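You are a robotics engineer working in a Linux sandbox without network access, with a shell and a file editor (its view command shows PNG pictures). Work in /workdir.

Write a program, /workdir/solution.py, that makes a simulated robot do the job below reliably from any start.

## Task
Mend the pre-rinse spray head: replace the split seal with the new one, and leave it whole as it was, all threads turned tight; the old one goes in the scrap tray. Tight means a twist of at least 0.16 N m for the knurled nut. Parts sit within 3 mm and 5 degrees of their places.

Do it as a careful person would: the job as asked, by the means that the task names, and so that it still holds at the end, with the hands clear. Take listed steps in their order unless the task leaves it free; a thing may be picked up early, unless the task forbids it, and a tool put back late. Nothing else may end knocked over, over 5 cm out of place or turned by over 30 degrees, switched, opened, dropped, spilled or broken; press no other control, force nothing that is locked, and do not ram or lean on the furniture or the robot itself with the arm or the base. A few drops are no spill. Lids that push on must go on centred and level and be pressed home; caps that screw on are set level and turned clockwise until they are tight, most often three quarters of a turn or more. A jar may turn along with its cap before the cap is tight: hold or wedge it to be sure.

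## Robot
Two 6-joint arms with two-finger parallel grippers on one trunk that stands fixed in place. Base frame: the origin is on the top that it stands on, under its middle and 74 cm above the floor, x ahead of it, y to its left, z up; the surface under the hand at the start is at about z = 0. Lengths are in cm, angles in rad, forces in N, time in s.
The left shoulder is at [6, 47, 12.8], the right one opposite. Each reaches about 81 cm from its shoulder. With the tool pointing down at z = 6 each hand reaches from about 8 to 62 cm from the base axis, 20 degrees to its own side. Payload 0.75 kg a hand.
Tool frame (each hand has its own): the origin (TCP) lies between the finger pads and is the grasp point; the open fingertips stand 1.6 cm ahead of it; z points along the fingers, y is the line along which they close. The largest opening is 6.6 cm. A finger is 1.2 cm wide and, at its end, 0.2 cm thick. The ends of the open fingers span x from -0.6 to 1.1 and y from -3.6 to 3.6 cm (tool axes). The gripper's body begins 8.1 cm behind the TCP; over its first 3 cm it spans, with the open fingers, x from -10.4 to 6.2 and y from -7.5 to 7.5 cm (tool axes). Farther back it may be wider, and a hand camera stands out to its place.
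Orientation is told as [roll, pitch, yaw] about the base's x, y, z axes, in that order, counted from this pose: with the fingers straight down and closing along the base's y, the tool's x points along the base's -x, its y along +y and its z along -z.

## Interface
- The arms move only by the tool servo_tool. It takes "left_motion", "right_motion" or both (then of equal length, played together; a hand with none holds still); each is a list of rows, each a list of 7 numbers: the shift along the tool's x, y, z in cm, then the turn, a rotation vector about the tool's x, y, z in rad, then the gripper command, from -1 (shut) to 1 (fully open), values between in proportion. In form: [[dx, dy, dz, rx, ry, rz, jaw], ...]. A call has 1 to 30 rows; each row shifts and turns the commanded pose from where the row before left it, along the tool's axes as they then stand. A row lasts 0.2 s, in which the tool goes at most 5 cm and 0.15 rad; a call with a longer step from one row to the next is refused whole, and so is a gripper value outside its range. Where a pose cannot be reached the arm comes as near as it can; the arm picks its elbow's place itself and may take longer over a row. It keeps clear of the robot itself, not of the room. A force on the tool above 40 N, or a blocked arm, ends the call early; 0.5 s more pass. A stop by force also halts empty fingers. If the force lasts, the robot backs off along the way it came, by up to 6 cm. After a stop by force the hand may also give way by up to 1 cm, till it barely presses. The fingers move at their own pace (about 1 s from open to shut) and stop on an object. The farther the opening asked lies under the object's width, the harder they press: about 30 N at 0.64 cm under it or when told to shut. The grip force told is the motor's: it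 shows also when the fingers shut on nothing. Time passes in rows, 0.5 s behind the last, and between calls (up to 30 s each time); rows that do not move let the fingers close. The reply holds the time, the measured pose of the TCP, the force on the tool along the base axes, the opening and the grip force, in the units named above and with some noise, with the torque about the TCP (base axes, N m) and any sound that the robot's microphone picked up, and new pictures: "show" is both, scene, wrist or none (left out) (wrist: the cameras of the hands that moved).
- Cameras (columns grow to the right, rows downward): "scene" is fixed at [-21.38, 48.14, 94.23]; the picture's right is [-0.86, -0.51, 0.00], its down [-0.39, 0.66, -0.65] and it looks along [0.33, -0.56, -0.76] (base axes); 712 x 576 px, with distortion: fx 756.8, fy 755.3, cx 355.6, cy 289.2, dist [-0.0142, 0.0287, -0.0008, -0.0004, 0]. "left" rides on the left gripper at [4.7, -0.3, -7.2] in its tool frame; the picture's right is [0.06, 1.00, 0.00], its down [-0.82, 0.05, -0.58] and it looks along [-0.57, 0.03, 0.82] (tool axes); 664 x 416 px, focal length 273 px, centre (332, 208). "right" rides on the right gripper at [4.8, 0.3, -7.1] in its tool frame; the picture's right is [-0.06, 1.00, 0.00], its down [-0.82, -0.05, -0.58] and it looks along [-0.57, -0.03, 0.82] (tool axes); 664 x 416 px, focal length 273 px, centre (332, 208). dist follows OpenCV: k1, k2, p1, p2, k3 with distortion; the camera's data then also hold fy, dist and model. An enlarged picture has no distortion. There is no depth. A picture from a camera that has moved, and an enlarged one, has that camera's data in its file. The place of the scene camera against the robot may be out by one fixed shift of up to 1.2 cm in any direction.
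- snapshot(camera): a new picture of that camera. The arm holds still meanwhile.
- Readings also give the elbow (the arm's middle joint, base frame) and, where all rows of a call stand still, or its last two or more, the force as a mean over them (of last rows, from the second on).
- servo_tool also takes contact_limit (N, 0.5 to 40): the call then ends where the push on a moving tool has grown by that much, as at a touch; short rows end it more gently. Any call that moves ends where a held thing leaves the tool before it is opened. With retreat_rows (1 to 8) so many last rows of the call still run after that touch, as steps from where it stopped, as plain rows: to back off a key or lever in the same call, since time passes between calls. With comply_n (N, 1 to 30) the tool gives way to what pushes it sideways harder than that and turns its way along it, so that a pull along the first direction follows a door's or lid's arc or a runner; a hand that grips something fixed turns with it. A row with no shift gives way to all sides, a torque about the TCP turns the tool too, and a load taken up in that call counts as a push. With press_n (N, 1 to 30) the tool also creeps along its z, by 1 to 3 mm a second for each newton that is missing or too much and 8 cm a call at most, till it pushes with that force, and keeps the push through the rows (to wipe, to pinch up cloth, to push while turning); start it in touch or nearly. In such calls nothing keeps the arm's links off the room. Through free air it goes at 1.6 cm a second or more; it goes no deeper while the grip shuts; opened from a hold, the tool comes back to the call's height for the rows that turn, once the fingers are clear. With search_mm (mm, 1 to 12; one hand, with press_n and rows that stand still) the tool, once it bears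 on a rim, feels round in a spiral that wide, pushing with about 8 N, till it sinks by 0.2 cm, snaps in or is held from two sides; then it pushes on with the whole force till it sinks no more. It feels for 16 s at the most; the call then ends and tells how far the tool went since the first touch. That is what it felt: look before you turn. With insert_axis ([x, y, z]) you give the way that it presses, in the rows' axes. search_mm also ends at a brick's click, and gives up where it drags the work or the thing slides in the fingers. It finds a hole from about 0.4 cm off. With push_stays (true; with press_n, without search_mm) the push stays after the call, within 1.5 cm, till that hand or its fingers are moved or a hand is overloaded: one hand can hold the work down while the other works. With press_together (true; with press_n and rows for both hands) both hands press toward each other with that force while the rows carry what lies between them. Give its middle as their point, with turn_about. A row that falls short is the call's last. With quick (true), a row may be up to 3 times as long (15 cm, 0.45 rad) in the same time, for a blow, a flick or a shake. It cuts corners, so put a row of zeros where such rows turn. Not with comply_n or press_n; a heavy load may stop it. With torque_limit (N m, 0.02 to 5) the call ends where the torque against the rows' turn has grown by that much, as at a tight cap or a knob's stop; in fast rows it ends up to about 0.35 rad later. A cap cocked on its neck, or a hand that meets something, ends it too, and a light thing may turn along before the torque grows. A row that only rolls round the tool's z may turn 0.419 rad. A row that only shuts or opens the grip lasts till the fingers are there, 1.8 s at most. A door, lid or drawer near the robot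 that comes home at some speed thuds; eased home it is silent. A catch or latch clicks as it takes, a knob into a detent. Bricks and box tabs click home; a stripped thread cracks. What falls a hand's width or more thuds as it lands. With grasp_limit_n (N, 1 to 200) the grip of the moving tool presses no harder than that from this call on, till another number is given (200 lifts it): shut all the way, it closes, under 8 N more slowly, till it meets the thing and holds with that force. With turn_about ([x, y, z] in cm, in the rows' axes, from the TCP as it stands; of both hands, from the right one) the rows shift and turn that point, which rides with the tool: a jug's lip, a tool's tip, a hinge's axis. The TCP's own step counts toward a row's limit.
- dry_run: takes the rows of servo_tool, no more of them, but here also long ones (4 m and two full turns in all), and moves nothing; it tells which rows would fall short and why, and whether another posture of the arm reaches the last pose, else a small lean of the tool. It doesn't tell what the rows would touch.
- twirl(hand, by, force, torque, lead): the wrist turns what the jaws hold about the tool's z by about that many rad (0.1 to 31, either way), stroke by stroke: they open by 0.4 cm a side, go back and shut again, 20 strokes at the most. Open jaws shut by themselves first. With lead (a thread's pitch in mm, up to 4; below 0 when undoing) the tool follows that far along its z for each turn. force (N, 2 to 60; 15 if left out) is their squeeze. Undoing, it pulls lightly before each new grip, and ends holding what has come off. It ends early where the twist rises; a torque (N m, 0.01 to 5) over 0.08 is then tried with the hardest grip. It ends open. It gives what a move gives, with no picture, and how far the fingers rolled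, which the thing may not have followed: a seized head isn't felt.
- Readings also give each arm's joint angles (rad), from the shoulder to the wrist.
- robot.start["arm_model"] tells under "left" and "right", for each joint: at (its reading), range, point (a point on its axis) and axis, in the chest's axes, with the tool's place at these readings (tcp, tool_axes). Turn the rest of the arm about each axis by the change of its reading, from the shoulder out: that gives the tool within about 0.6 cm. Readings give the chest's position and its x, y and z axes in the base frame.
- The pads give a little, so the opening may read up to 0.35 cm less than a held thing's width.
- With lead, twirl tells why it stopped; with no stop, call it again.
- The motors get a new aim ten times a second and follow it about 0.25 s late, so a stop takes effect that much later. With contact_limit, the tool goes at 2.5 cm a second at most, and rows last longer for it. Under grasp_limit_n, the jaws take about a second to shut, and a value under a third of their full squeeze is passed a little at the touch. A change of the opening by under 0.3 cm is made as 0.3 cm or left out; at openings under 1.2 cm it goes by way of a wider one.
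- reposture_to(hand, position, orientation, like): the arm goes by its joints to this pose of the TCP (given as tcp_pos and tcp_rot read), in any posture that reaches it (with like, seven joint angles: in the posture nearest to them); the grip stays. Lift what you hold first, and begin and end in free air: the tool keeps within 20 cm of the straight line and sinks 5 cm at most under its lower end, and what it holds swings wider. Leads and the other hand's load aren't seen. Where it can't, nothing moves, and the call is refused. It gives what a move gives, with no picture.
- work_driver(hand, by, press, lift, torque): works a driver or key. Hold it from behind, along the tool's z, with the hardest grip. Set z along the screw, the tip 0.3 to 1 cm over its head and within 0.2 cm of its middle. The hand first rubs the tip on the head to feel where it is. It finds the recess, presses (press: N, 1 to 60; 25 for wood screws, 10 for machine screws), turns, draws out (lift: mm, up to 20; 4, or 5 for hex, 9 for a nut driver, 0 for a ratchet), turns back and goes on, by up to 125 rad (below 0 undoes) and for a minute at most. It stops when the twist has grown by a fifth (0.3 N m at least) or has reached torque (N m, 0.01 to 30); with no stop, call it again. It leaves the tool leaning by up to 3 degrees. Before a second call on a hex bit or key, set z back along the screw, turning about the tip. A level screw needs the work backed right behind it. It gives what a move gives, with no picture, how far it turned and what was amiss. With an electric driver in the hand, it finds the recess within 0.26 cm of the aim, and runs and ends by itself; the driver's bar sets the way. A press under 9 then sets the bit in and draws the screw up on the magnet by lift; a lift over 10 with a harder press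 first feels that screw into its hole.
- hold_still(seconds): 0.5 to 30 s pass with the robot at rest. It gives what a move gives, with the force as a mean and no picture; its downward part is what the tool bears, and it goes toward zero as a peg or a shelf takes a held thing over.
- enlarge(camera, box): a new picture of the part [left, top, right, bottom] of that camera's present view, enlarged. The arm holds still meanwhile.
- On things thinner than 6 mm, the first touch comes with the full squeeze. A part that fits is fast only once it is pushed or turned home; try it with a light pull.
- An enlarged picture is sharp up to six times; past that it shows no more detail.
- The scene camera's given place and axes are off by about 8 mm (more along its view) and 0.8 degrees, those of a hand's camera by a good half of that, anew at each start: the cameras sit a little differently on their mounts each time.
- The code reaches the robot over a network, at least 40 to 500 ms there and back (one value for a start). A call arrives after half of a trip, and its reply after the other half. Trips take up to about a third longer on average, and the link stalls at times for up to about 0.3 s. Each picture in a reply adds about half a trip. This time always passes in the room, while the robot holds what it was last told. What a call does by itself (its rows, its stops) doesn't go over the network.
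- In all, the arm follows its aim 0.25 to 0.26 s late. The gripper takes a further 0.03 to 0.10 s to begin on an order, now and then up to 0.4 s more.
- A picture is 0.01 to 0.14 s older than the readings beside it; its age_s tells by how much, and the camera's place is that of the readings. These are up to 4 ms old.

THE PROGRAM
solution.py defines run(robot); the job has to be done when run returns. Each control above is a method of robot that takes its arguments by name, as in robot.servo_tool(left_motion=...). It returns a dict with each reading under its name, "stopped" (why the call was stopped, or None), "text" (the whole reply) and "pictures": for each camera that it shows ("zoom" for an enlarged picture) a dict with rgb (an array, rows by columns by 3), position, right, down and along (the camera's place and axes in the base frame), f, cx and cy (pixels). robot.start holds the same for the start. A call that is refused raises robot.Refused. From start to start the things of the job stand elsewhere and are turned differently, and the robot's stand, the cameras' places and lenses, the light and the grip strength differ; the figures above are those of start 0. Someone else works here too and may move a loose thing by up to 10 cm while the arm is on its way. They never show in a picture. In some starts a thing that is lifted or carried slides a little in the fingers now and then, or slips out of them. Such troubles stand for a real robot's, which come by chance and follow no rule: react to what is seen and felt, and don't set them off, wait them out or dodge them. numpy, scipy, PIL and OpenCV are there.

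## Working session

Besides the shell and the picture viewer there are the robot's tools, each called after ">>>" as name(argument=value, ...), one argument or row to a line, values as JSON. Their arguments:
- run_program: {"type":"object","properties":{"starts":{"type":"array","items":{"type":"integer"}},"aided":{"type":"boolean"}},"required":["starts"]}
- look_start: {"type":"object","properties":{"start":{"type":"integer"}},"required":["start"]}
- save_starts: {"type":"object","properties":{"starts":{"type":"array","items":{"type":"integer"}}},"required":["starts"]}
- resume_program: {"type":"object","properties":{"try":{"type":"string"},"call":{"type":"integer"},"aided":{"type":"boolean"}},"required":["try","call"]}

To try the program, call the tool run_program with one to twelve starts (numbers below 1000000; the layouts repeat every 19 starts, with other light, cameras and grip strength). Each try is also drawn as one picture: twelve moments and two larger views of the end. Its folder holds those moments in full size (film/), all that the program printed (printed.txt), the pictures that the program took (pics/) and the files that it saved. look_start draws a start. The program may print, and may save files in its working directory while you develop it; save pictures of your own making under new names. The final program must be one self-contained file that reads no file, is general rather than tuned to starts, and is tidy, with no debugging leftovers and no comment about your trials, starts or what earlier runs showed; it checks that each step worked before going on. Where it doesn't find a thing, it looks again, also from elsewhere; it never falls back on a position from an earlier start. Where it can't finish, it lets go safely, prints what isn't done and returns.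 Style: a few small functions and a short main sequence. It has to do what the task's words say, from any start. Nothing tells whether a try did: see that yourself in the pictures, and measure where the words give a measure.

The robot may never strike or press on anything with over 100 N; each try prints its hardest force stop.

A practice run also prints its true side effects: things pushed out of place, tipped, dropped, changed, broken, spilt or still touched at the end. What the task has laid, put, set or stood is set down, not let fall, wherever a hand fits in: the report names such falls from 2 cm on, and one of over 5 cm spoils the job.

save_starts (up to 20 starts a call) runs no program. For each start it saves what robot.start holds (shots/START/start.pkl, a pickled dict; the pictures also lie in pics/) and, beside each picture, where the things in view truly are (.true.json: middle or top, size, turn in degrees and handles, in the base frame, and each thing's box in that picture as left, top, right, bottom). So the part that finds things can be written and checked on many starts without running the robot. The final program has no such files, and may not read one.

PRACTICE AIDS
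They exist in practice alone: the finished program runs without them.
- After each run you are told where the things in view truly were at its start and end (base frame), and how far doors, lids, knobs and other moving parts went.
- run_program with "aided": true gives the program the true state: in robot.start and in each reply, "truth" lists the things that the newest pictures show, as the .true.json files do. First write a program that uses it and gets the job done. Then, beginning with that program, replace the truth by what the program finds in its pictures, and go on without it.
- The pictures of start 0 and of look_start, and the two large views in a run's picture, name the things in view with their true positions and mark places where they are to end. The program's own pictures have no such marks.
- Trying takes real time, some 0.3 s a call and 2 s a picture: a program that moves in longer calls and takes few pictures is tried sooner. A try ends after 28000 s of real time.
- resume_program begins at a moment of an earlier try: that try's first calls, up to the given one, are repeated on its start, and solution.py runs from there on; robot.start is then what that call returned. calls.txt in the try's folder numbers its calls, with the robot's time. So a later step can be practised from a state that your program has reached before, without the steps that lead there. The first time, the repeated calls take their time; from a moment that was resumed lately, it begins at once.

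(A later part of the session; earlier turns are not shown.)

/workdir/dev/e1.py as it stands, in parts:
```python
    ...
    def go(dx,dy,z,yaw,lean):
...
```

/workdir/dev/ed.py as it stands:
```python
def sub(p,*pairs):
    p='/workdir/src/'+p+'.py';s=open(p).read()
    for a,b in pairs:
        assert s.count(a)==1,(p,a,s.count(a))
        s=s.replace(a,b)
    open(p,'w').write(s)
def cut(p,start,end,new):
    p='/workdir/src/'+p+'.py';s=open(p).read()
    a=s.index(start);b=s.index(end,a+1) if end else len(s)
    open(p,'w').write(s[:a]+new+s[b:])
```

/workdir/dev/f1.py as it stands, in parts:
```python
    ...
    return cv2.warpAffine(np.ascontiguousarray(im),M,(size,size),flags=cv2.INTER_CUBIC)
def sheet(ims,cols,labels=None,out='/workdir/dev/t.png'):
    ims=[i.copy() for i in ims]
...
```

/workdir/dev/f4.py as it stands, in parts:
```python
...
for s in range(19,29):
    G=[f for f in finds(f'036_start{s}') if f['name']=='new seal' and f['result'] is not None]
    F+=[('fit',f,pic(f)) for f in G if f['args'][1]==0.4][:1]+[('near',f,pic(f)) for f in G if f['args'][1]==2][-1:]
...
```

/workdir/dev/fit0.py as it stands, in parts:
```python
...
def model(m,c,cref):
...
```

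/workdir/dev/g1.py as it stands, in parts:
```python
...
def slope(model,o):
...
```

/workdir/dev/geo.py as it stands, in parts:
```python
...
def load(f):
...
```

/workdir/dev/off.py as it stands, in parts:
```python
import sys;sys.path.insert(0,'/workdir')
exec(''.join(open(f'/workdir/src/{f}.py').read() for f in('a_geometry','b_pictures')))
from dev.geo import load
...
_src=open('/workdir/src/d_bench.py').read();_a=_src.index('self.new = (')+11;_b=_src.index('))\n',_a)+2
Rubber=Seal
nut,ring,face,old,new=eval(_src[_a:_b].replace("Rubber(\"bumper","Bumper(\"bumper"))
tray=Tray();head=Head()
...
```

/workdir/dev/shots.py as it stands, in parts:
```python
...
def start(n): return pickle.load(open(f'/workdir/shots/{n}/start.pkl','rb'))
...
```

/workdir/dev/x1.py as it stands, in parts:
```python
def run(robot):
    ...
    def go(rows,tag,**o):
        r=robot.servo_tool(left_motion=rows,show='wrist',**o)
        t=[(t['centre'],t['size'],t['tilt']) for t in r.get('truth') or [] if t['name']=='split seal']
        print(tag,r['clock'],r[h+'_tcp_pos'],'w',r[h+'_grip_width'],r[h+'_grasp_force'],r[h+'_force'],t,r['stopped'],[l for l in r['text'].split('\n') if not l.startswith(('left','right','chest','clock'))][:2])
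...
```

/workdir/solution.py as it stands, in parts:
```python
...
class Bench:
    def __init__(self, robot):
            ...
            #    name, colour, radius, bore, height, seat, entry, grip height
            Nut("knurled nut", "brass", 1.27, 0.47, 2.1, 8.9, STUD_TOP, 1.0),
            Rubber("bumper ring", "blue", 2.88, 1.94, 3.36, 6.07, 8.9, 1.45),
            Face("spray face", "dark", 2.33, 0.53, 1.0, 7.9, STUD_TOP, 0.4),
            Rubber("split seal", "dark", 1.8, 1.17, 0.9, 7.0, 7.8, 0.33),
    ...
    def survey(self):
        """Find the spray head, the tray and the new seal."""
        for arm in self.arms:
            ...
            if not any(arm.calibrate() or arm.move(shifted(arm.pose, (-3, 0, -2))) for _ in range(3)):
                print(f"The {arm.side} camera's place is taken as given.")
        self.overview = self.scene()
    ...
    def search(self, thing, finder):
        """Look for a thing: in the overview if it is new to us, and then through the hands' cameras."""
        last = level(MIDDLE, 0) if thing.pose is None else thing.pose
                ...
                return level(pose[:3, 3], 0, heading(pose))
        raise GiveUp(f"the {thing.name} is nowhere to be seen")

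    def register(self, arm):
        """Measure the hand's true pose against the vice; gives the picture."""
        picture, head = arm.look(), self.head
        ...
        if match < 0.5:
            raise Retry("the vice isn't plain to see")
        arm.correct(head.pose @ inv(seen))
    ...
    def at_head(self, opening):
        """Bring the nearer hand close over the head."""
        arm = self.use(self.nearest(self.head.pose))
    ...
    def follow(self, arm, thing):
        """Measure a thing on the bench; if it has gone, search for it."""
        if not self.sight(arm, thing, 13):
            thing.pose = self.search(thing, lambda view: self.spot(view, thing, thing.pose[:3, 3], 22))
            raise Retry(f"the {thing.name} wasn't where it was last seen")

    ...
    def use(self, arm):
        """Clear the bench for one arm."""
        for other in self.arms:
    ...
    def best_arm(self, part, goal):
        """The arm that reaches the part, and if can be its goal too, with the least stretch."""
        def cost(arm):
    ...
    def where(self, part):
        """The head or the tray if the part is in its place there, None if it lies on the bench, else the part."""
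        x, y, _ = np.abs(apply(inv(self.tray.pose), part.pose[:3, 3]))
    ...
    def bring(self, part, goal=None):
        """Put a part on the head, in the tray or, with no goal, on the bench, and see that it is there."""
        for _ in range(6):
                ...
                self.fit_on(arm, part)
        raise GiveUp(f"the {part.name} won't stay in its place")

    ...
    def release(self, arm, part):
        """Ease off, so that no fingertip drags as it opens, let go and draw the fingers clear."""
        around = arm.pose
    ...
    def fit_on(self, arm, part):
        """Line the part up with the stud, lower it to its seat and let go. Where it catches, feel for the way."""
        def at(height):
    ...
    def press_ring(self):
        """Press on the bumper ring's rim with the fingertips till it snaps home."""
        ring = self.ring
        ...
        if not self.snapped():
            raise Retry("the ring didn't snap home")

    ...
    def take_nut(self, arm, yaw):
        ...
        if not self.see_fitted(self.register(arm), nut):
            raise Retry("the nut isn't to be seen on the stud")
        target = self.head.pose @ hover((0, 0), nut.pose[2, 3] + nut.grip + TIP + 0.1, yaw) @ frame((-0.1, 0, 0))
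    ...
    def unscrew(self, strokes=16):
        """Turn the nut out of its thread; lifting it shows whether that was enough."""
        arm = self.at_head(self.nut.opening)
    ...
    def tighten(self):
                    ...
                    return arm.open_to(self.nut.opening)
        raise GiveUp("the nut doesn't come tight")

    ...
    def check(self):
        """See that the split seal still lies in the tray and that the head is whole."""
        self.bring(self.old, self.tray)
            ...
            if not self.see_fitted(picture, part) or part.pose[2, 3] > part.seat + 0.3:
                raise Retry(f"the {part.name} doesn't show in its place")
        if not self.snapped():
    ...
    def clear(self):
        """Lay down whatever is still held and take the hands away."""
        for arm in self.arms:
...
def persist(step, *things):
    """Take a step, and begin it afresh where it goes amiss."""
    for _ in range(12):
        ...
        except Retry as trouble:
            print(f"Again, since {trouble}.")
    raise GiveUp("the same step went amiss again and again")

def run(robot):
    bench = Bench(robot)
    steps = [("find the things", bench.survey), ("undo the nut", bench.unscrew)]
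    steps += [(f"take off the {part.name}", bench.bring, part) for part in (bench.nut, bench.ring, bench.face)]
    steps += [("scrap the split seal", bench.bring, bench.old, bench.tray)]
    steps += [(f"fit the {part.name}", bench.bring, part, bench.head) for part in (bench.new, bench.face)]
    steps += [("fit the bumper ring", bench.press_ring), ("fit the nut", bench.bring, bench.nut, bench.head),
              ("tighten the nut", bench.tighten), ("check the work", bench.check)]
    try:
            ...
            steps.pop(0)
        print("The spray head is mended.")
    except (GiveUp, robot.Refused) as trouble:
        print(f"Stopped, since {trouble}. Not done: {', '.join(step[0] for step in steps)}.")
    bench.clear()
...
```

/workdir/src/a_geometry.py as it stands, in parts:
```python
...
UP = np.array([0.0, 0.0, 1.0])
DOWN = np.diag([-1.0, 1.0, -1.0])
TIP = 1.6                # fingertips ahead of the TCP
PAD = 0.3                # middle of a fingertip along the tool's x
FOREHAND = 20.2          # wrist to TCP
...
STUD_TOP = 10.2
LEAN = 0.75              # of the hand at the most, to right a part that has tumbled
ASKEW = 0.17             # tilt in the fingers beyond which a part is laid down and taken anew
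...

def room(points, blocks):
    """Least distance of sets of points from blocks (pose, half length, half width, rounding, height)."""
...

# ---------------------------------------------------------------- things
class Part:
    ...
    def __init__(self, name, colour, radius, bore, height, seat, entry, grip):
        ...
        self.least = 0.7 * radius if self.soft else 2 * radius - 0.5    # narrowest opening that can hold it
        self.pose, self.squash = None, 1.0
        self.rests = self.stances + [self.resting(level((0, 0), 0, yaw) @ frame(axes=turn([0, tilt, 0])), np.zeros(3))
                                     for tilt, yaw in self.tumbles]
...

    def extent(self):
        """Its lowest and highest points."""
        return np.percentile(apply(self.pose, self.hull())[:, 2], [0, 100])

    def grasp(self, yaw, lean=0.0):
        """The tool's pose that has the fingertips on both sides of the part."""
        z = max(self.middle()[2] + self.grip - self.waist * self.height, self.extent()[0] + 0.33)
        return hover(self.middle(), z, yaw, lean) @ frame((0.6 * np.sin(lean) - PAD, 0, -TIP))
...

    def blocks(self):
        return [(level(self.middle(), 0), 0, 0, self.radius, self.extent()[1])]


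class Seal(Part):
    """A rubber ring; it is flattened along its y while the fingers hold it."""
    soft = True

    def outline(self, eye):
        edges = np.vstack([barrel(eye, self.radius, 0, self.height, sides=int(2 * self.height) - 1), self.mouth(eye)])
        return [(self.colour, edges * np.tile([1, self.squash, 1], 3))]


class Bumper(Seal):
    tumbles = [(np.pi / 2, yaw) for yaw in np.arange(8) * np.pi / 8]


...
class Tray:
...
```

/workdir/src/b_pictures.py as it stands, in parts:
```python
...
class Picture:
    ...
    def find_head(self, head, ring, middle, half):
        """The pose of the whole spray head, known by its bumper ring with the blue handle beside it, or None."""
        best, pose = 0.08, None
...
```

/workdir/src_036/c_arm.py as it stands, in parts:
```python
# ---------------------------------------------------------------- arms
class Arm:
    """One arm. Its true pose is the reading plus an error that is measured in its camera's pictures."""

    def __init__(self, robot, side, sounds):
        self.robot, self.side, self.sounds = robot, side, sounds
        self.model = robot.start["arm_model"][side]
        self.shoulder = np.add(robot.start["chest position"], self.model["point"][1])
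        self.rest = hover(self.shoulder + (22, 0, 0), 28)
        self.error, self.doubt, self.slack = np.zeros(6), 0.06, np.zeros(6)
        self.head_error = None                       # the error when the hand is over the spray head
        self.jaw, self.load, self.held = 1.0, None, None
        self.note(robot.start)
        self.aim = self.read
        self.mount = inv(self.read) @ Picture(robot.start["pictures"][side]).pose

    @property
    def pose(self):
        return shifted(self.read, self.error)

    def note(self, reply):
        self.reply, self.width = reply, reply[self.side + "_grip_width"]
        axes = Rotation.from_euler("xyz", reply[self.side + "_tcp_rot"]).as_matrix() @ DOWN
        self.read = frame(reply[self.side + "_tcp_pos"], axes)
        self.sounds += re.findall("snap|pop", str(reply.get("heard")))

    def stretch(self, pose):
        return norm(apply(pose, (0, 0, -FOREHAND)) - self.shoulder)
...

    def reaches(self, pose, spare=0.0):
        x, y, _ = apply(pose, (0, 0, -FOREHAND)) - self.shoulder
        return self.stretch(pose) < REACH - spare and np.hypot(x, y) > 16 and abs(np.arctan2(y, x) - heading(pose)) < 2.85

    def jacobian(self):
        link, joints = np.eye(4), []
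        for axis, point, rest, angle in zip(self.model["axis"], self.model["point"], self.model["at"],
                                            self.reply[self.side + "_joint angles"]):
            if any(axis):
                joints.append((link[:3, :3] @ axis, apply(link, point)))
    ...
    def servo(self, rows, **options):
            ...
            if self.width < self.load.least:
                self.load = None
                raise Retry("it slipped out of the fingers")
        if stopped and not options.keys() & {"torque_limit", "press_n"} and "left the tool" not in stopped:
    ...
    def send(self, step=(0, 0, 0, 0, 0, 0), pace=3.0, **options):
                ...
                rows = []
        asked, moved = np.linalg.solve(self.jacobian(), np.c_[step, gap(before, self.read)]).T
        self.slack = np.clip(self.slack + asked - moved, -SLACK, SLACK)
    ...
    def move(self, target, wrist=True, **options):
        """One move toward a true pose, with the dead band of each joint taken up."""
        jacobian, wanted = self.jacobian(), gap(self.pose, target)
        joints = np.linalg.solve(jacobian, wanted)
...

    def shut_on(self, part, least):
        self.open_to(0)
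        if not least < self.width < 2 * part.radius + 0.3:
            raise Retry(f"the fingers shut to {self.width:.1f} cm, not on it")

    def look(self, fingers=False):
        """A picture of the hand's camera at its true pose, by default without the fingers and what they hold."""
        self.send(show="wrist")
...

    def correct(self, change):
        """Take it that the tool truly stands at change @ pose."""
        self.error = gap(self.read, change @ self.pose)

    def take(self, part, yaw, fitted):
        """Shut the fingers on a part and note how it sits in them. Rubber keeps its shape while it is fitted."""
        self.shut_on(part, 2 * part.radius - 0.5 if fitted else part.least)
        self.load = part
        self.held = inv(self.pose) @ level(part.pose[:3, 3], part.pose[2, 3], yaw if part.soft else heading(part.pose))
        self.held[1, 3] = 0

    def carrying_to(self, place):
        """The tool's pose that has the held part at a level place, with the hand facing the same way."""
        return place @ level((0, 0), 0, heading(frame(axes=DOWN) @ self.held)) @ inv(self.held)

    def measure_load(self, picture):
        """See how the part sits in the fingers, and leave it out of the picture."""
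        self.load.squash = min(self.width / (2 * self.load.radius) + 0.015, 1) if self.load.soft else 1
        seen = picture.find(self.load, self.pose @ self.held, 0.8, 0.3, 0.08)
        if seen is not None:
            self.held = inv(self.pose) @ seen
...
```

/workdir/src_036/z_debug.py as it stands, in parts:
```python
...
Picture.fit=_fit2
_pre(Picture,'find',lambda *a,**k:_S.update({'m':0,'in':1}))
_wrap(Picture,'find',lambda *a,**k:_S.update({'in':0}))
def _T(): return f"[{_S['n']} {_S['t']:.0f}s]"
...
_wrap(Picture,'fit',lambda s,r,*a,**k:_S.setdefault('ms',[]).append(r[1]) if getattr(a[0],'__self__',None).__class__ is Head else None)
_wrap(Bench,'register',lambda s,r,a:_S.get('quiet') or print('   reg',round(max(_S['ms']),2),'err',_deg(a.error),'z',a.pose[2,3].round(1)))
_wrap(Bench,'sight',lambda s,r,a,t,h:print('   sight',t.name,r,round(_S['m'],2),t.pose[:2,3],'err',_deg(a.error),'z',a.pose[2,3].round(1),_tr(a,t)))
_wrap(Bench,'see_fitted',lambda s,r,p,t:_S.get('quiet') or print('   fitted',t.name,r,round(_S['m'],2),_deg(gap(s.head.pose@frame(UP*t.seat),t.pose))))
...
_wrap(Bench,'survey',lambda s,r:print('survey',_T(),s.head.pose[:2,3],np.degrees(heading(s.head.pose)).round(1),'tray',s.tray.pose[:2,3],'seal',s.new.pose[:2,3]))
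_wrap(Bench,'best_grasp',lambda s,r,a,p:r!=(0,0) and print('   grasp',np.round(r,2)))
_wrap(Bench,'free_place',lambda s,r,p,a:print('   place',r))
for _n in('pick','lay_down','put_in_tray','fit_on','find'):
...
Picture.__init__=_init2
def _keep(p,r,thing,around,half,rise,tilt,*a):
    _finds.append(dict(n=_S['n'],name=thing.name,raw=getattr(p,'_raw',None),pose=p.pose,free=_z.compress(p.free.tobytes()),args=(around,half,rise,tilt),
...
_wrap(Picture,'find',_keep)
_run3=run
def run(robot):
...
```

```bash
cd /workdir && cat > dev/edit1.py <<'EOF'
from ed import *
# ---- geometry
sub('a_geometry',
("LEAN = 0.75 ","LEAN = 0.68 "),
)
cut('a_geometry','def room(points, blocks):','# ---------------------------------------------------------------- things','''def crowding(points, blocks, margin):
    """How far sets of points come within a margin of blocks (pose, half length, half width, rounding, height)."""
    total = 0.0
    for pose, half_x, half_y, rounding, height in blocks:
        local = apply(inv(pose), points)
        past = np.abs(local[..., :2]) - (half_x, half_y)
        aside = norm(np.maximum(past, 0), axis=-1) + np.minimum(past.max(axis=-1), 0) - rounding
        least = np.maximum(aside, local[..., 2] - height).min(axis=-1)
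        total = total + np.maximum(margin - least, 0) ** 2 / margin + 5 * (least < 0)
    return total


''')
sub('a_geometry',
("        self.pose, self.squash = None, 1.0\n","        self.pose, self.squash, self.moved = None, 1.0, False\n"),
('''    def extent(self):
        """Its lowest and highest points."""
        return np.percentile(apply(self.pose, self.hull())[:, 2], [0, 100])
''','''    def foot(self):
        return np.r_[self.middle()[:2], apply(self.pose, self.hull())[:, 2].min()]

    def top(self):
        return apply(self.pose, self.hull())[:, 2].max()
'''),
("self.extent()[0] + 0.33","self.foot()[2] + 0.33"),
("self.extent()[1])]","self.top())]"),
('''        edges = np.vstack([barrel(eye, self.radius, 0, self.height, sides=int(2 * self.height) - 1), self.mouth(eye)])
''','''        edges = np.vstack([barrel(eye, self.radius, self.flank, self.height, sides=int(2 * self.height) - 1), self.mouth(eye)])
'''),
('''    soft = True

    def outline''','''    soft = True
    flank = 0.2              # its foot doesn't stand out from its shadow

    def outline'''),
('''class Bumper(Seal):
''','''class Bumper(Seal):
    flank = 0.0
'''),
('''    def blocks(self):
        return [(self.pose, 6.5, 5.0, 0, self.height)]
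''','''    def foot(self):
        return self.pose[:3, 3]

    def blocks(self):
        ends = [(self.pose @ frame((x, 0, 0)), 0, 4.7, 0.3, self.height) for x in (-6.2, 6.2)]
        sides = [(self.pose @ frame((0, y, 0)), 6.2, 0, 0.3, self.height) for y in (-4.7, 4.7)]
        return [(self.pose, 6.5, 5.0, 0, self.floor)] + ends + sides
'''),
)
# ---- arm
cut('c_arm','class Arm:','    def stretch(','''class Arm:
    """One arm. Its true pose follows from the reading and from joint offsets that are measured in pictures."""

    def __init__(self, robot, side, sounds):
        self.robot, self.side, self.sounds = robot, side, sounds
        self.model = robot.start["arm_model"][side]
        self.shoulder = np.add(robot.start["chest position"], self.model["point"][1])
        self.rest = hover(self.shoulder + (22, 0, 0), 28)
        self.offsets, self.slack = np.zeros(9), np.zeros(6)
        self.jaw, self.load, self.held = 1.0, None, None
        self.note(robot.start)
        self.aim = self.read
        self.mount = inv(self.read) @ Picture(robot.start["pictures"][side]).pose

    @property
    def pose(self):
        return shifted(self.read, self.slope @ self.offsets)

    def note(self, reply):
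        self.reply, self.width = reply, reply[self.side + "_grip_width"]
        axes = Rotation.from_euler("xyz", reply[self.side + "_tcp_rot"]).as_matrix() @ DOWN
        self.read = frame(reply[self.side + "_tcp_pos"], axes)
        self.slope = np.c_[self.jacobian(), np.eye(6, 3)]
        self.sounds += re.findall("snap|pop", str(reply.get("heard")))

''')
cut('c_arm','    def reaches(','    def jacobian(','''    def reaches(self, pose, spare=0.0):
        """Whether the elbow, the wrist's bend and its roll all stay within their ranges."""
        x, y, z = apply(pose, (0, 0, -FOREHAND)) - self.shoulder
        bearing, stretch = np.arctan2(y, x), self.stretch(pose)
        rise = np.arctan2(z, np.hypot(x, y)) - np.arccos(min(stretch / (2 * LIMB), 1))
        bend = np.arccos(pose[:3, 2] @ [np.cos(rise) * np.cos(bearing), np.cos(rise) * np.sin(bearing), np.sin(rise)])
        return stretch < REACH - spare and np.hypot(x, y) > 16 and 0.3 < bend < 2.05 and abs(bearing - heading(pose)) < 2.85

''')
cut('c_arm','    def shut_on(','    def look(','''    def shut_on(self, part, least):
        self.open_to(0)
        if not least < (width := self.width) < 2 * part.radius + 0.3:
            self.open_to(part.opening)
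            raise Retry(f"the fingers shut to {width:.1f} cm, not on the {part.name}")

''')
cut('c_arm','    def correct(','    def carrying_to(','''    def correct(self, change):
        """Take it that the tool truly stands at change @ pose, and share the difference out among the joints."""
        miss = gap(self.read, change @ self.pose) - self.slope @ self.offsets
        self.offsets = self.offsets + PLAY * (np.linalg.pinv(self.slope * PLAY) @ miss)

    def take(self, part, fitted):
        """Shut the fingers, which square the part up between them. Rubber keeps its shape while it is fitted."""
        self.shut_on(part, 2 * part.radius - 0.5 if fitted else part.least)
        middle = apply(inv(self.pose), part.middle()) * (1, 0, 1)
        axes = turn([0, -slant(inv(self.pose) @ part.pose), 0]) @ DOWN
        self.held = frame(middle, axes) @ frame(-UP * part.waist * part.height)
        self.load, part.moved = part, True

    def laying_at(self, place, yaw):
        """The tool's pose that has the held part lie on a place, as upright as the hand's lean allows."""
        tool = hover(place, 0, yaw, np.clip(slant(self.held), -LEAN, LEAN))
        return self.load.resting(tool @ self.held, place) @ inv(self.held)

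''')
sub('c_arm',
('''        seen = picture.find(self.load, self.pose @ self.held, 0.8, 0.3, 0.08)
''','''        seen = picture.find(self.load, self.pose @ self.held, 0.8, 0.3, 0.08) if abs(slant(self.held)) < LEAN else None
'''),
('''        asked, moved = np.linalg.solve(self.jacobian(), ''','''        asked, moved = np.linalg.solve(self.slope[:, :6], '''),
('''jacobian, wanted = self.jacobian(), gap''','''jacobian, wanted = self.slope[:, :6], gap'''),
('''                self.load = None
                raise Retry("it slipped out of the fingers")''','''                lost, self.load = self.load, None
                raise Retry(f"the {lost.name} slipped out of the fingers")'''),
)
EOF
cd dev && python3 edit1.py && cd .. && python3 - <<'EOF'
exec(open('/workdir/src/a_geometry.py').read())
# check slant sign
for lean in (0.3,-0.5):
  for th in (0,1.0,-2.0):
    tool=hover((0,0),5,0.4,lean); part=level((0,0),0,0.4)@frame(axes=turn([0,th,0]))
    held=inv(tool)@part; s=slant(held)
    up=(hover((0,0),5,1.0,s)@held)[:3,2]
    axes=turn([0,-s,0])@DOWN
    print(lean,th,round(s,2),up.round(3),np.abs(axes-held[:3,:3]).max().round(3))
EOF
```

```text
0.3 0 0.3 [-0. -0.  1.] 0.0
0.3 1.0 -0.7 [ 0. -0.  1.] 0.0
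0.3 -2.0 2.3 [-0. -0.  1.] 0.0
-0.5 0 -0.5 [-0. -0.  1.] 0.0
-0.5 1.0 -1.5 [0. 0. 1.] 0.0
-0.5 -2.0 1.5 [ 0. -0.  1.] 0.0
```

```bash
cd /workdir && cat > src/d_bench.py <<'EOF'
# ---------------------------------------------------------------- the work
class Bench:
    def __init__(self, robot):
        self.robot, self.head, self.tray = robot, Head(), Tray()
        self.sounds = []    # the bumper ring pops as it comes off and snaps as it goes home
        self.arms = [Arm(robot, side, self.sounds) for side in ("left", "right")]
        self.parts = self.nut, self.ring, self.face, self.old, self.new = (
            #    name, colour, radius, bore, height, seat, entry, grip height
            Nut("knurled nut", "brass", 1.27, 0.47, 2.1, 8.9, STUD_TOP, 0.6),
            Bumper("bumper ring", "blue", 2.88, 1.94, 3.36, 6.07, 8.9, 1.45),
            Face("spray face", "dark", 2.33, 0.53, 1.0, 7.9, STUD_TOP, 0.4),
            Seal("split seal", "dark", 1.8, 1.21, 0.9, 7.0, 7.8, 0.33),
            Seal("new seal", "red", 1.8, 1.21, 0.9, 7.0, 7.8, 0.33))
        self.fixed = [(np.eye(4), 0, 0, 4.6, 6), (np.eye(4), 0, 0, 3.5, 99)]
        self.fixed += [(level(arm.shoulder, 0), 0, 0, 11, 99) for arm in self.arms]
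        self.overview, self.taken = None, []

    # ------------------------------------------------------------ finding things
    def survey(self):
        """Find the spray head, the tray and the new seal."""
        for arm in self.arms:
            arm.park()
            if not any(arm.calibrate() or arm.move(shifted(arm.pose, (-3, 0, -2))) for _ in range(3)):
                print(f"The {arm.side} camera's place is taken as given.")
        self.overview = Picture(self.robot.snapshot(camera="scene")["pictures"]["scene"])
        self.search(self.head, lambda view: view.find_head(self.head, self.ring, MIDDLE, 26))
        for arm in sorted(self.arms, key=lambda each: -each.stretch(hover(self.head.pose[:3, 3]))):
            for height in (20, TRAVEL):
                self.over_head(self.use(arm), height)
        for part in (self.nut, self.ring, self.face, self.old):
            part.pose = self.head.pose @ frame(UP * part.seat)
        for thing in (self.tray, self.new):
            self.search(thing, lambda view: self.spot(view, thing, MIDDLE, 34))

    def spot(self, picture, thing, place, half):
        """Find a loose thing near a place, in any way that it can lie. Against other things it may lie tilted."""
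        def possible(pose):
            return place[2] > 5 or not crowding(pose[None, :3, 3], solid, 0.4)

        def spread(pose):
            leaning = thing is not self.tray and crowding(pose[None, :3, 3], around, thing.radius)
            return (0.6, 0.25) if leaning or tilt_of(pose) > 0.1 else (0.3, 0.015)

        loose = [block for part in self.loose(thing) for block in part.blocks()] * (thing is not self.tray)
        solid = self.fixed + self.head.blocks()[1:] + loose
        around = solid + self.head.blocks()[:1] + (self.tray.blocks()[1:] if self.tray.pose is not None else [])
        guesses = picture.guesses(thing, frame(place), half, thing.rests)
        return picture.choose(thing, [each for each in guesses if possible(each[1])], spread)

    def search(self, thing, finder):
        """Look for a thing: in the overview if it is new to us, and then through the hands' cameras."""
        def view_from(lookout):
            arm = self.use(self.nearest(lookout))
            arm.travel(arm.toward(lookout))
            return arm.look()

        last = level(MIDDLE, 0) if thing.pose is None else thing.pose
        lookouts = [hover((x, y), 22, yaw) for x in (16, 27) for y in (-24, -8, 8, 24) for yaw in (-1.2, 0, 1.2)]
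        lookouts.sort(key=lambda pose: apart(pose @ frame((-5, 0, 0)), last))
        for lookout in [None] * (thing.pose is None) + lookouts:
            pose = finder(self.overview if lookout is None else view_from(lookout))
            if pose is not None and self.nearest(pose).stretch(hover(pose[:3, 3])) < REACH + 5:
                thing.pose = pose
                return
        raise GiveUp(f"the {thing.name} is nowhere to be seen")

    def register(self, arm):
        """Measure the hand's true pose against the vice; gives the picture."""
        picture, head = arm.look(), self.head
        seen, match = picture.fit(head.outline, head.pose, (0.5, 0.5, 0.02, 0.04))
        if match < 0.75:
            guesses = [head.pose] + [pose for _, pose in picture.guesses(head, head.pose, 7)[:2]]
            fits = [picture.fit(head.outline, guess, (2, 2, 0.06, 0.06), WIDE) for guess in guesses]
            seen, match = max([(seen, match)] + fits, key=lambda each: each[1])
        if match < 0.5:
            raise Retry("the vice isn't plain to see")
        arm.correct(head.pose @ inv(seen))
        picture.pose = arm.pose @ arm.mount
        return picture

    def over_head(self, arm, height=TRAVEL):
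        arm.travel(arm.toward(self.head.pose @ hover((PAD, 0), height)))
        return self.register(arm)

    def at_head(self, opening):
        """Bring the nearer hand close over the head."""
        arm = self.use(self.nearest(self.head.pose))
        arm.rise()
        arm.open_to(opening)
        self.over_head(arm)
        self.over_head(arm, 14)
        return arm

    def sight(self, arm, thing, half):
        """Measure a loose thing near its last place; tells if it is there."""
        seen = self.spot(arm.look(), thing, thing.foot(), half)
        if seen is not None:
            thing.pose = seen
        return seen is not None

    def follow(self, arm, thing):
        """Measure a thing on the bench; if it has gone, search for it."""
        if not self.sight(arm, thing, 13):
            self.search(thing, lambda view: self.spot(view, thing, thing.foot() * (1, 1, 0), 22))
            raise Retry(f"the {thing.name} wasn't where it was last seen")

    def see_fitted(self, picture, part):
        """Measure a part on the head; tells if it is there. The split seal doesn't show there and is felt for."""
        seat = self.head.pose @ frame(UP * (part.seat + part.play / 2))
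        seen = seat if part is self.old else picture.find(part, seat, 0.4, 0.3, 0.03)
        if seen is None:
            seen = self.spot(picture, part, seat[:3, 3] + UP * 0.6, 2.5)
        if seen is not None:
            part.pose = seen
        return seen is not None

    def find(self, arm, part):
        """Go and look at a part where it was last, or where it will have fallen; if it isn't there, search."""
        arm.rise()
        arm.open_to(part.opening)
        if part.pose[2, 3] > 5 and apart(part.pose, self.head.pose) < 9:
            self.over_head(arm)
            if self.see_fitted(self.over_head(arm, 14), part):
                return
        if part.foot()[2] > 1.5:
            part.pose = level(part.middle(), 0)
        arm.travel(backed(part.grasp(*self.best_grasp(arm, part)), TRAVEL))
        self.follow(arm, part)
        if self.where(part) is self.tray:
            self.follow(arm, self.tray)

    # ------------------------------------------------------------ planning
    def nearest(self, pose):
        return min(self.arms, key=lambda arm: norm(pose[:3, 3] - arm.shoulder))

    def use(self, arm):
        """Clear the bench for one arm."""
        for other in self.arms:
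            if other is not arm and apart(other.pose, other.rest) > 3:
                other.park()
        return arm

    def best_arm(self, part, goal):
        """The arm that reaches the part, and if can be its goal too, with the least stretch."""
        def cost(arm):
            here, there = (arm.stretch(hover(thing.pose[:3, 3])) for thing in (part, goal or part))
            return max(here - REACH, 0), max(here, there)
        return min(self.arms, key=cost)

    def loose(self, without):
        return [part for part in self.parts if part is not without and part.pose is not None and part.pose[2, 3] < 5]

    def blocks(self, without):
        things = [self.head, self.tray] + self.loose(without)
        return self.fixed + self.taken + [block for thing in things for block in thing.blocks()]

    def fitted(self, part):
        return apart(part.pose, self.head.pose) < 1 and part.pose[2, 3] > 5 and tilt_of(part.pose) < 0.5

    def where(self, part):
        """The head or the tray if the part is in its place there, None if it lies on the bench, else the part."""
        x, y, _ = np.abs(apply(inv(self.tray.pose), part.middle()))
        if part.pose[2, 3] < 5:
            return self.tray if x < 6 and y < 4.5 else None
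        miss = gap(self.head.pose @ frame(UP * part.seat), part.pose)
        seated = norm(miss[:2]) < 0.27 and miss[2] < 0.3 + part.play and tilt_of(part.pose) < 0.08
        return self.head if seated else part

    def best_grasp(self, arm, part):
        """The yaw and lean that keep the hand clear of other things and do most to right a tumbled part."""
        if self.fitted(part):
            return heading(self.head.pose), 0.0
        yaws = (heading(part.pose) + np.arange(12) * np.pi / 12 + np.pi / 2) % np.pi - np.pi / 2
        choices = [(yaw, lean) for yaw in yaws for lean in np.linspace(-LEAN, LEAN, 9)]
        poses = [part.grasp(*choice) for choice in choices]
        held, hand = [inv(pose) @ part.pose for pose in poses], hand_points(part.opening)
        lean, across = np.abs([(slant(each), each[1, 2]) for each in held]).T
        cost = crowding(np.array([apply(pose, hand) for pose in poses]), self.blocks(part), 1.5)
        cost += 1.2 * lean + 3 * np.maximum(lean - LEAN, 0) + 8 * across + 0.15 * np.abs(choices)[:, 0]
        cost += [100 * (not (arm.reaches(pose) and arm.reaches(shifted(pose, UP * (TRAVEL - pose[2, 3]))))) for pose in poses]
        return choices[cost.argmin()]

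    def free_place(self, arm, arms):
        """A bare place near the head that these arms reach, and a yaw with room for the hand to lean either way."""
        lean, choices = np.clip(slant(arm.held), -LEAN, LEAN), []
        places = square(self.head.pose[:3, 3], 27, 1.5).reshape(-1, 3)
        places = np.array([place for place in places if all(each.reaches(hover(place), 2) for each in arms)])
        way = places - self.head.pose[:3, 3]
        cost = 0.05 * (norm(way, axis=1) + np.abs(places[:, 0] - MIDDLE[0]) + 4 * np.maximum(way[:, 0] - 8, 0))
        cost -= 3 * self.overview.bare(places[:, None] + square((3, 0, 0), 6, 2).reshape(-1, 3), MIDDLE).mean(axis=1)
        for yaw in (0, -0.7, 0.7, -1.4, 1.4) if abs(lean) > ASKEW else (0,):
            tools = [hover((0, 0), 1 + TIP, yaw, side * lean) @ frame((-PAD, 0, 0)) for side in (-1, 1)]
            shape = np.vstack([apply(tool, hand_points(6.6)) for tool in tools] + [arm.load.hull()])
            missed = [sum(not arm.reaches(shifted(tool, place + UP * z)) for tool in tools for z in (0, TRAVEL - 1 - TIP))
                      for place in places]
            total = cost + crowding(places[:, None] + shape, self.blocks(arm.load), 2.5) + 20 * np.array(missed)
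            choices.append((total.min(), places[total.argmin()], yaw))
        return min(choices, key=lambda each: each[0])[1:]

    # ------------------------------------------------------------ moving parts
    def bring(self, part, goal=None):
        """Put a part on the head, in the tray or, with no goal, on the bench, and see that it is there."""
        for _ in range(10):
            arm = self.use(next((arm for arm in self.arms if arm.load), self.best_arm(part, goal)))
            if not arm.load:
                self.find(arm, part)
                if self.where(part) is goal:
                    return
                if self.best_arm(part, goal) is not arm:
                    continue
                self.pick(arm, part)
            if goal is None or not arm.reaches(hover(goal.pose[:3, 3])):
                self.lay_down(arm, part, self.arms if goal else [arm])
            elif goal is self.tray:
                self.put_in_tray(arm, part)
            elif abs(slant(arm.held)) > ASKEW:
                self.lay_down(arm, part, [arm])
            else:
                self.fit_on(arm, part)
        raise GiveUp(f"the {part.name} won't stay in its place")

    def pick(self, arm, part):
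        fitted, choice = self.fitted(part), self.best_grasp(arm, part)
        if self.where(part) is self.head:
            part.pose = self.head.pose @ frame(UP * (part.pose[2, 3] if part.play else part.seat))
        clear = UP * (part.top() + TIP + 0.6 - part.grasp(*choice)[2, 3])
        for above in (clear,) if fitted else (clear + UP * 3, clear):
            arm.travel(shifted(part.grasp(*choice), above))
            arm.settle(shifted(part.grasp(*choice), above), 0.15, 0.3)
            if fitted:
                self.register(arm)
            elif not self.sight(arm, part, 2):
                raise Retry(f"the {part.name} is no longer under the hand")
        grasp = part.grasp(*choice)
        arm.settle(shifted(grasp, clear), height=0.3)
        if arm.creep(grasp, step=0.35):
            arm.move(shifted(arm.pose, UP * 0.2), wrist=False)
        elif arm.pose[2, 3] < grasp[2, 3] - 0.1:
            arm.move(grasp, wrist=False)
        try:
            arm.take(part, fitted)
        except Retry:
            if part is self.old and part.moved:
                part.pose[2, 3] = 0
            raise
        self.lift(arm, part, fitted)

    def lift(self, arm, part, fitted):
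        if not fitted:
            arm.move(arm.pose @ frame(-UP * 2.5), pace=1.2)
            arm.rise()
        elif arm.creep(shifted(arm.pose, UP * (STUD_TOP + 0.8 - part.pose[2, 3])), step=0.6):
            arm.open_to(part.opening)
            if part is self.nut:
                self.unscrew(4)
            raise Retry(f"the {part.name} is stuck on the stud")

    def set_down(self, arm, part, place, yaw=0.0):
        """Lower the part till it rests on a place, and let go."""
        target = arm.laying_at(place, yaw)
        arm.travel(shifted(target, UP * 3))
        arm.settle(shifted(target, UP * 1.2), 0.3, 0.3, 0.03)
        arm.creep(target, beyond=0.15)
        self.release(arm, part)
        tilt = np.round(abs(slant(inv(hover(place, 0, yaw)) @ part.pose)) / (np.pi / 2)) * np.pi / 2
        part.pose = part.resting(level(place, 0, yaw) @ frame(axes=turn([0, tilt, 0])), place)

    def release(self, arm, part):
        """Ease off, so that no fingertip drags as it opens, let go and draw the fingers clear."""
        around = arm.pose
        arm.move(shifted(around, UP * 0.12), wrist=False)
        arm.open_to(part.opening)
        arm.move(shifted(around, UP * (part.top() + TIP + 1 - around[2, 3])), wrist=False, pace=1)

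    def lay_down(self, arm, part, arms):
        place, yaw = self.free_place(arm, arms)
        arm.travel(hover(place, yaw=yaw))
        picture, points = arm.look(), square(place, part.radius + 1, 0.5)
        if (picture.bare(points, place) | (picture.read(picture.free, picture.project(points), 0) == 0)).mean() < 0.93:
            self.taken.append((level(place, 0), 0, 0, 2, 1))
            raise Retry(f"the place for the {part.name} isn't free")
        self.set_down(arm, part, place, yaw)

    def put_in_tray(self, arm, part):
        for height in (TRAVEL, TRAVEL, 10):
            arm.travel(hover(self.tray.foot(), height))
            self.follow(arm, self.tray)
        self.set_down(arm, part, self.tray.foot() + UP * self.tray.floor)

    def fit_on(self, arm, part):
        """Line the part up with the stud, lower it to its seat and let go. Where it catches, feel for the way."""
        def at(height):
            return arm.carrying_to(self.head.pose @ frame(UP * height))

        def caught():
            return arm.pose[2, 3] - at(part.seat + part.play)[2, 3] > 0.35

        arm.travel(self.head.pose @ hover((PAD, 0)))
        arm.look()
        if abs(slant(arm.held)) > ASKEW:
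            raise Retry(f"the {part.name} sits askew in the fingers")
        for height in sorted({STUD_TOP + 0.8, part.entry + 0.8}, reverse=True):
            arm.settle(at(height), 0.15, 0.3)
            arm.look()
        arm.settle(at(part.entry + 0.6), 0.05, 0.3)
        arm.creep(at(part.seat + part.play), beyond=0.6)
        for width in (3, 5):
            if caught():
                arm.press(8, search_mm=width)
        if caught():
            arm.move(at(STUD_TOP + 1), wrist=False, pace=0.6)
            raise Retry(f"the {part.name} caught above its seat")
        self.release(arm, part)

    def press_ring(self):
        """Press on the bumper ring's rim with the fingertips till it snaps home."""
        ring = self.ring
        self.bring(ring, self.head)
        arm, rim = self.at_head(ring.radius + ring.bore - 0.3), hover((PAD, 0), ring.seat + ring.height + TIP)
        for above in (1.0, 0.5):
            arm.settle(shifted(self.head.pose @ rim, UP * above), 0.06, 0.15)
        for force in (6, 14, 22, 27, 30):
            if not self.snapped():
                arm.press(force)
        arm.send([0, 0, 5, 0, 0, 0], pace=1)
        if not self.snapped():
            raise Retry("the ring didn't snap home")

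    def snapped(self):
        return self.sounds[-1:] == ["snap"]

    # ------------------------------------------------------------ the nut
    def take_nut(self, arm, yaw):
        """Grip the nut's drum with the hand turned to this yaw; tells how far the nut stands above its seat."""
        nut = self.nut
        arm.open_to(nut.opening)
        arm.roll(heading(inv(self.head.pose) @ arm.pose) - yaw + 1e-6, pace=0.4)
        if not self.see_fitted(self.register(arm), nut):
            raise Retry("the nut isn't to be seen on the stud")
        target = self.head.pose @ hover((0, 0), nut.pose[2, 3] + nut.collar + TIP + 0.2, yaw) @ frame((-0.1, 0, 0))
        arm.settle(target, 0.08, 0.2, 0.04, 6)
        arm.shut_on(nut, nut.least)
        return nut.pose[2, 3] - nut.seat

    def unscrew(self, strokes=16):
        """Turn the nut out of its thread; lifting it shows whether that was enough."""
        arm = self.at_head(self.nut.opening)
        for _ in range(strokes):
            self.take_nut(arm, -STROKE / 2)
            arm.roll(-STROKE)
        arm.open_to(self.nut.opening)
        arm.roll(STROKE / 2)

    def tighten(self):
        """Run the nut down in long strokes till it meets the face, then turn it on till it is tight."""
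        self.bring(self.nut, self.head)
        arm, friction = self.at_head(self.nut.opening), []
        for _ in range(30):
            rise = self.take_nut(arm, STROKE / 2)
            if arm.roll(STROKE, torque_limit=0.12) > STROKE - 0.2 or rise > 0.25:
                friction.append(arm.twist())
            elif self.snug(arm, TWIST + np.clip(np.median(friction or [0.1]), 0.03, 0.2)):
                return arm.open_to(self.nut.opening)
        raise GiveUp("the nut doesn't come tight")

    def snug(self, arm, needed):
        """Turn the nut on in small steps; tells if two readings running showed the twist that is needed."""
        self.take_nut(arm, STROKE / 4)
        twists = [0.0]
        while len(twists) < 25 and min(twists[-2:]) < needed:
            arm.roll(0.06)
            twists.append(arm.twist())
        return min(twists[-2:]) >= needed

    # ------------------------------------------------------------ finishing
    def check(self):
        """See that the split seal still lies in the tray and that the head is whole."""
        self.bring(self.old, self.tray)
        picture = self.register(self.at_head(6.6))
        for part in (self.ring, self.nut):
            if not self.see_fitted(picture, part) or part.pose[2, 3] > part.seat + 0.3:
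                raise Retry(f"the {part.name} doesn't show in its place")
        if not self.snapped():
            self.press_ring()

    def clear(self):
        """Lay down whatever is still held and take the hands away."""
        for arm in self.arms:
            for step in ([lambda: arm.load and self.lay_down(arm, arm.load, [arm]), arm.park]):
                with suppress(GiveUp, self.robot.Refused):
                    persist(step)


def persist(step, *things):
    """Take a step, and begin it afresh where it goes amiss."""
    for _ in range(12):
        try:
            return step(*things)
        except Retry as trouble:
            print(f"Again, since {trouble}.")
    raise GiveUp("the same step went amiss again and again")


def run(robot):
    bench = Bench(robot)
    steps = [("find the things", bench.survey), ("undo the nut", bench.unscrew)]
    steps += [(f"take off the {part.name}", bench.bring, part) for part in (bench.nut, bench.ring, bench.face)]
    steps += [("scrap the split seal", bench.bring, bench.old, bench.tray)]
    steps += [(f"fit the {part.name}", bench.bring, part, bench.head) for part in (bench.new, bench.face)]
    steps += [("fit the bumper ring", bench.press_ring), ("fit and tighten the nut", bench.tighten),
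              ("check the work", bench.check)]
    try:
        while steps:
            persist(*steps[0][1:])
            steps.pop(0)
        print("The spray head is mended.")
    except (GiveUp, robot.Refused) as trouble:
        print(f"Stopped, since {trouble}. Not done: {', '.join(step[0] for step in steps)}.")
    bench.clear()
EOF
python3 - <<'EOF'
import sys;sys.path.insert(0,'/workdir/dev')
from ed import *
sub('z_debug',
("_pre(Picture,'find',lambda *a,**k:_S.update({'m':0,'in':1}))\n_wrap(Picture,'find',","_pre(Picture,'choose',lambda *a,**k:_S.update({'m':0,'in':1}))\n_wrap(Picture,'choose',"),
("'err',_deg(a.error),'z',a.pose[2,3].round(1)))\n_wrap(Bench,'sight'","'err',_deg(a.slope@a.offsets),'z',a.pose[2,3].round(1)))\n_wrap(Bench,'sight'"),
("t.pose[:2,3],'err',_deg(a.error),'z'","t.foot(),'tilt',np.degrees(tilt_of(t.pose)).round(1),np.degrees(heading(t.pose)).round(),'z'"),
("lambda s,r,a,p:r!=(0,0) and print","lambda s,r,a,p:np.abs(r).max()>0.1 and print"),
("lambda s,r,p,a:print('   place',r)","lambda s,r,p,a:print('   place',*r)"),
)
cut('z_debug','def _keep(','_run3=run','''_pre(Picture,'guesses',lambda p,thing,around,half,*a,**k:_S.update(args=(around,half,bool(a))))
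def _keep(p,r,thing,guesses,spread):
    _finds.append(dict(n=_S['n'],name=thing.name,raw=getattr(p,'_raw',None),pose=p.pose,free=_z.compress(p.free.tobytes()),args=_S['args'],
        spread=[spread(g) for _,g in guesses[:1]],
        squash=getattr(thing,'squash',1),result=r,truth=[t for t in getattr(p,'_truth',None) or [] if t['name']==thing.name]))
_wrap(Picture,'choose',_keep)
''')
EOF
sed -i 's/^Rubber=Seal$//; s/\.replace("Rubber(\\"bumper","Bumper(\\"bumper")//' dev/off.py; cat dev/off.py | head -12; dev/mk; python3 -m dev.s2 $(seq 0 18)
```

```text
import sys;sys.path.insert(0,'/workdir')
exec(''.join(open(f'/workdir/src/{f}.py').read() for f in('a_geometry','b_pictures')))
from dev.geo import load
from dev.tile import tile
from dev.shots import *
np.set_printoptions(precision=2,suppress=True,linewidth=200)
_src=open('/workdir/src/d_bench.py').read();_a=_src.index('self.new = (')+11;_b=_src.index('))\n',_a)+2

nut,ring,face,old,new=eval(_src[_a:_b])
tray=Tray();head=Head()
def draw(p,outline,pose,im=None,col=(0,255,0),k=1):
    im=cv2.resize(p.rgb[...,::-1].clip(0,255).astype(np.uint8),None,fx=k,fy=k,interpolation=cv2.INTER_CUBIC) if im is None else im
1220 solution.py
0 head [ 0.  -0.5] 1.0 | scrap tray [nan nan] | new seal [ 0.3 -0.9] 1.9
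1 head [-1.8 -1.1] 1.0 | scrap tray [-2.  -1.3] | new seal [-1.4 -1. ] 1.8
2 head [-0.3 -1.4] -1.0 | scrap tray [nan nan] | new seal [-0.5 -1.7] 1.9
3 head [ 0.2 -0.6] -0.0 | scrap tray [ 0.3 -0.6] | new seal [ 0.4 -0.7] 2.0
4 head [ 1.2 -0.7] 0.0 | scrap tray [ 1.3 -0.7] | new seal [ 1.4 -0.7] 1.9
5 head [1.9 0.3] -0.0 | scrap tray [nan nan] | new seal [ 1.9 -0.1] 1.9
6 head [-1.2  0.9] -0.0 | scrap tray [-1.2  1. ] | new seal [-1.4  1.2] 1.9
7 head [1.5 1.6] -1.0 | scrap tray [2.  1.7] | new seal [1.4 2. ] 1.8
8 head [ 0.8 -0.7] 1.0 | scrap tray [ 0.5 -0.7] | new seal [ 1.3 -1.1] 1.6
9 head [-0.8  0.5] -0.0 | scrap tray [-0.6  0.4] | new seal [-0.7  0.5] 1.6
10 head [-0.1  1.4] 1.0 | scrap tray [nan nan] | new seal [0.1 1.2] 1.6
11 head [-0.4  0.5] -0.0 | scrap tray [-0.2 -0. ] | new seal [-0.6  0.7] 1.6
12 head [ 0.7 -0.5] 0.0 | scrap tray [ 0.8 -0.5] | new seal [ 0.8 -0.6] 1.8
13 head [-1.3 -0.1] 1.0 | scrap tray [-1.3 -0.4] | new seal [-1.1 -0.3] 1.9
14 head [-1.9 -1.7] 0.0 | scrap tray [-2.  -2.1] | new seal [-1.9 -1.8] 1.9
15 head [1.2 1.2] -1.0 | scrap tray [1.4 1.2] | new seal [0.9 1.2] 2.0
16 head [ 1.3 -1.2] -0.0 | scrap tray [ 1.5 -1.3] | new seal [ 1.7 -1.3] 2.1
17 head [-2.  -2.1] -1.0 | scrap tray [-2.7 -3.2] | new seal [-1.2 -0.9] 2.3
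18 head [-0.1  0.5] -0.0 | scrap tray [nan nan] | new seal [-0.   0.3] 2.1
```

>>> run_program(
  starts=[0,14,17,23],
  aided=true,
)

```text
start 0: the program ran to its end; ended at 1121 s after 706 calls; force stops 0; side effects: none; picture: runs/038_start0/film.png
truly, at the start (base frame, cm): new seal middle [6.5, -14.9, 0.5], turned -117.0 degrees; spray face middle [17.5, -8.0, 8.4], turned -90.0 degrees; bumper ring middle [17.5, -8.0, 7.7], turned -90.0 degrees; knurled nut middle [17.5, -8.0, 9.9], turned -90.0 degrees; spray scrap top [15.1, 6.9, 0.4], turned -110.0 degrees; leaflet middle [53.6, -8.1, 13.3], turned -86.0 degrees; tap spares box middle [56.5, -54.0, 5.0], turned -95.0 degrees
truly, at the end (base frame, cm): spray face middle [17.5, -8.0, 8.4], turned -97.0 degrees; bumper ring middle [17.5, -8.0, 7.7], turned -89.0 degrees; knurled nut middle [17.5, -8.0, 9.9], turned 110.0 degrees; split seal middle [15.0, 6.4, 0.9], turned -90.0 degrees; spray scrap top [15.1, 6.8, 0.4], turned -110.0 degrees; tap spares box middle [56.5, -54.0, 5.0], turned -95.0 degrees
The spray head is mended.

start 14: the program ran to its end; ended at 739 s after 546 calls; force stops 0; side effects: none; picture: runs/038_start14/film.png
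truly, at the start (base frame, cm): new seal middle [12.6, -9.2, 0.5], turned 152.0 degrees; spray face middle [22.5, 2.0, 8.4], turned -90.0 degrees; bumper ring middle [22.5, 2.0, 7.7], turned -90.0 degrees; knurled nut middle [22.5, 2.0, 9.9], turned -90.0 degrees; spray scrap top [19.7, 31.0, 0.4], turned -116.0 degrees; scrap tray middle [19.7, 31.0, 1.3], turned -116.0 degrees; leaflet middle [56.7, 3.6, 13.3], turned -87.0 degrees; tap spares box middle [61.5, -44.0, 5.0], turned -95.0 degrees
truly, at the end (base frame, cm): new seal middle [22.5, 2.0, 7.5], turned 161.0 degrees; spray face middle [22.5, 2.1, 8.4], turned -90.0 degrees; bumper ring middle [23.4, 15.5, 1.7], turned -90.0 degrees; knurled nut middle [23.3, 15.5, 1.1], turned 144.0 degrees; split seal middle [19.7, 31.0, 0.9], turned -78.0 degrees; spray scrap top [19.8, 31.0, 0.4], turned -116.0 degrees; scrap tray middle [19.8, 31.0, 1.3], turned -116.0 degrees; tap spares box middle [61.5, -44.0, 5.0], turned -95.0 degrees
Again, since the fingers shut to 4.3 cm, not on the split seal.
Again, since the bumper ring wasn't where it was last seen.
Again, since the bumper ring is no longer under the hand.
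Stopped, since the same step went amiss again and again. Not done: fit the bumpe

start 17: the program ran to its end; ended at 670 s after 547 calls; force stops 0; side effects: none; picture: runs/038_start17/film.png
truly, at the start (base frame, cm): new seal middle [7.6, -13.5, 0.5], turned 163.0 degrees; spray face middle [12.5, 7.0, 8.4], turned -90.0 degrees; bumper ring middle [12.5, 7.0, 7.7], turned -90.0 degrees; knurled nut middle [12.5, 7.0, 9.9], turned -90.0 degrees; spray scrap top [11.9, 25.7, 0.4], turned -106.0 degrees; scrap tray middle [11.9, 25.7, 1.3], turned -106.0 degrees; tap spares box middle [51.5, -39.0, 5.0], turned -95.0 degrees; leaflet middle [44.4, 13.4, 13.3], turned -104.0 degrees
truly, at the end (base frame, cm): new seal middle [12.5, 7.0, 7.5], turned 166.0 degrees; spray face middle [12.6, 7.0, 8.4], turned -89.0 degrees; bumper ring middle [20.7, 20.9, 1.7], turned -88.0 degrees; knurled nut middle [20.6, 20.8, 1.1], turned 150.0 degrees; split seal middle [11.8, 26.4, 0.9], turned -88.0 degrees; spray scrap top [11.8, 26.1, 0.4], turned -106.0 degrees; tap spares box middle [51.5, -39.0, 5.0], turned -95.0 degrees; scrap tray middle [11.8, 26.1, 1.3], turned -106.0 degrees; leaflet middle [44.4, 13.4, 13.3], turned -104.0 degrees
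Again, since the bumper ring is no longer under the hand.
Again, since the new seal is no longer under the hand.
Again, since the bumper ring wasn't where it was last seen.
Stopped, since the same step went amiss again and again. Not done: fit the bumpe

start 23: the program ran to its end; ended at 1446 s after 1083 calls; force stops 0; side effects: none; picture: runs/038_start23/film.png
truly, at the start (base frame, cm): new seal middle [30.7, -15.0, 0.5], turned 177.0 degrees; spray face middle [22.5, 7.0, 8.4], turned -90.0 degrees; bumper ring middle [22.5, 7.0, 7.7], turned -90.0 degrees; knurled nut middle [22.5, 7.0, 9.9], turned -90.0 degrees; spray scrap top [27.4, 20.9, 0.4], turned -109.0 degrees; scrap tray middle [27.4, 20.9, 1.3], turned -109.0 degrees; leaflet middle [55.2, -4.3, 13.3], turned -99.0 degrees; tap spares box middle [61.5, -39.0, 5.0], turned -95.0 degrees
truly, at the end (base frame, cm): spray face middle [22.5, 7.0, 8.4], turned -101.0 degrees; bumper ring middle [22.5, 7.0, 7.7], turned -92.0 degrees; knurled nut middle [22.5, 7.0, 9.9], turned 161.0 degrees; split seal middle [27.3, 21.1, 0.9], turned -93.0 degrees; spray scrap top [27.4, 20.9, 0.4], turned -109.0 degrees; scrap tray middle [27.4, 20.9, 1.3], turned -109.0 degrees; tap spares box middle [61.5, -39.0, 5.0], turned -95.0 degrees
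The spray head is mended.
```

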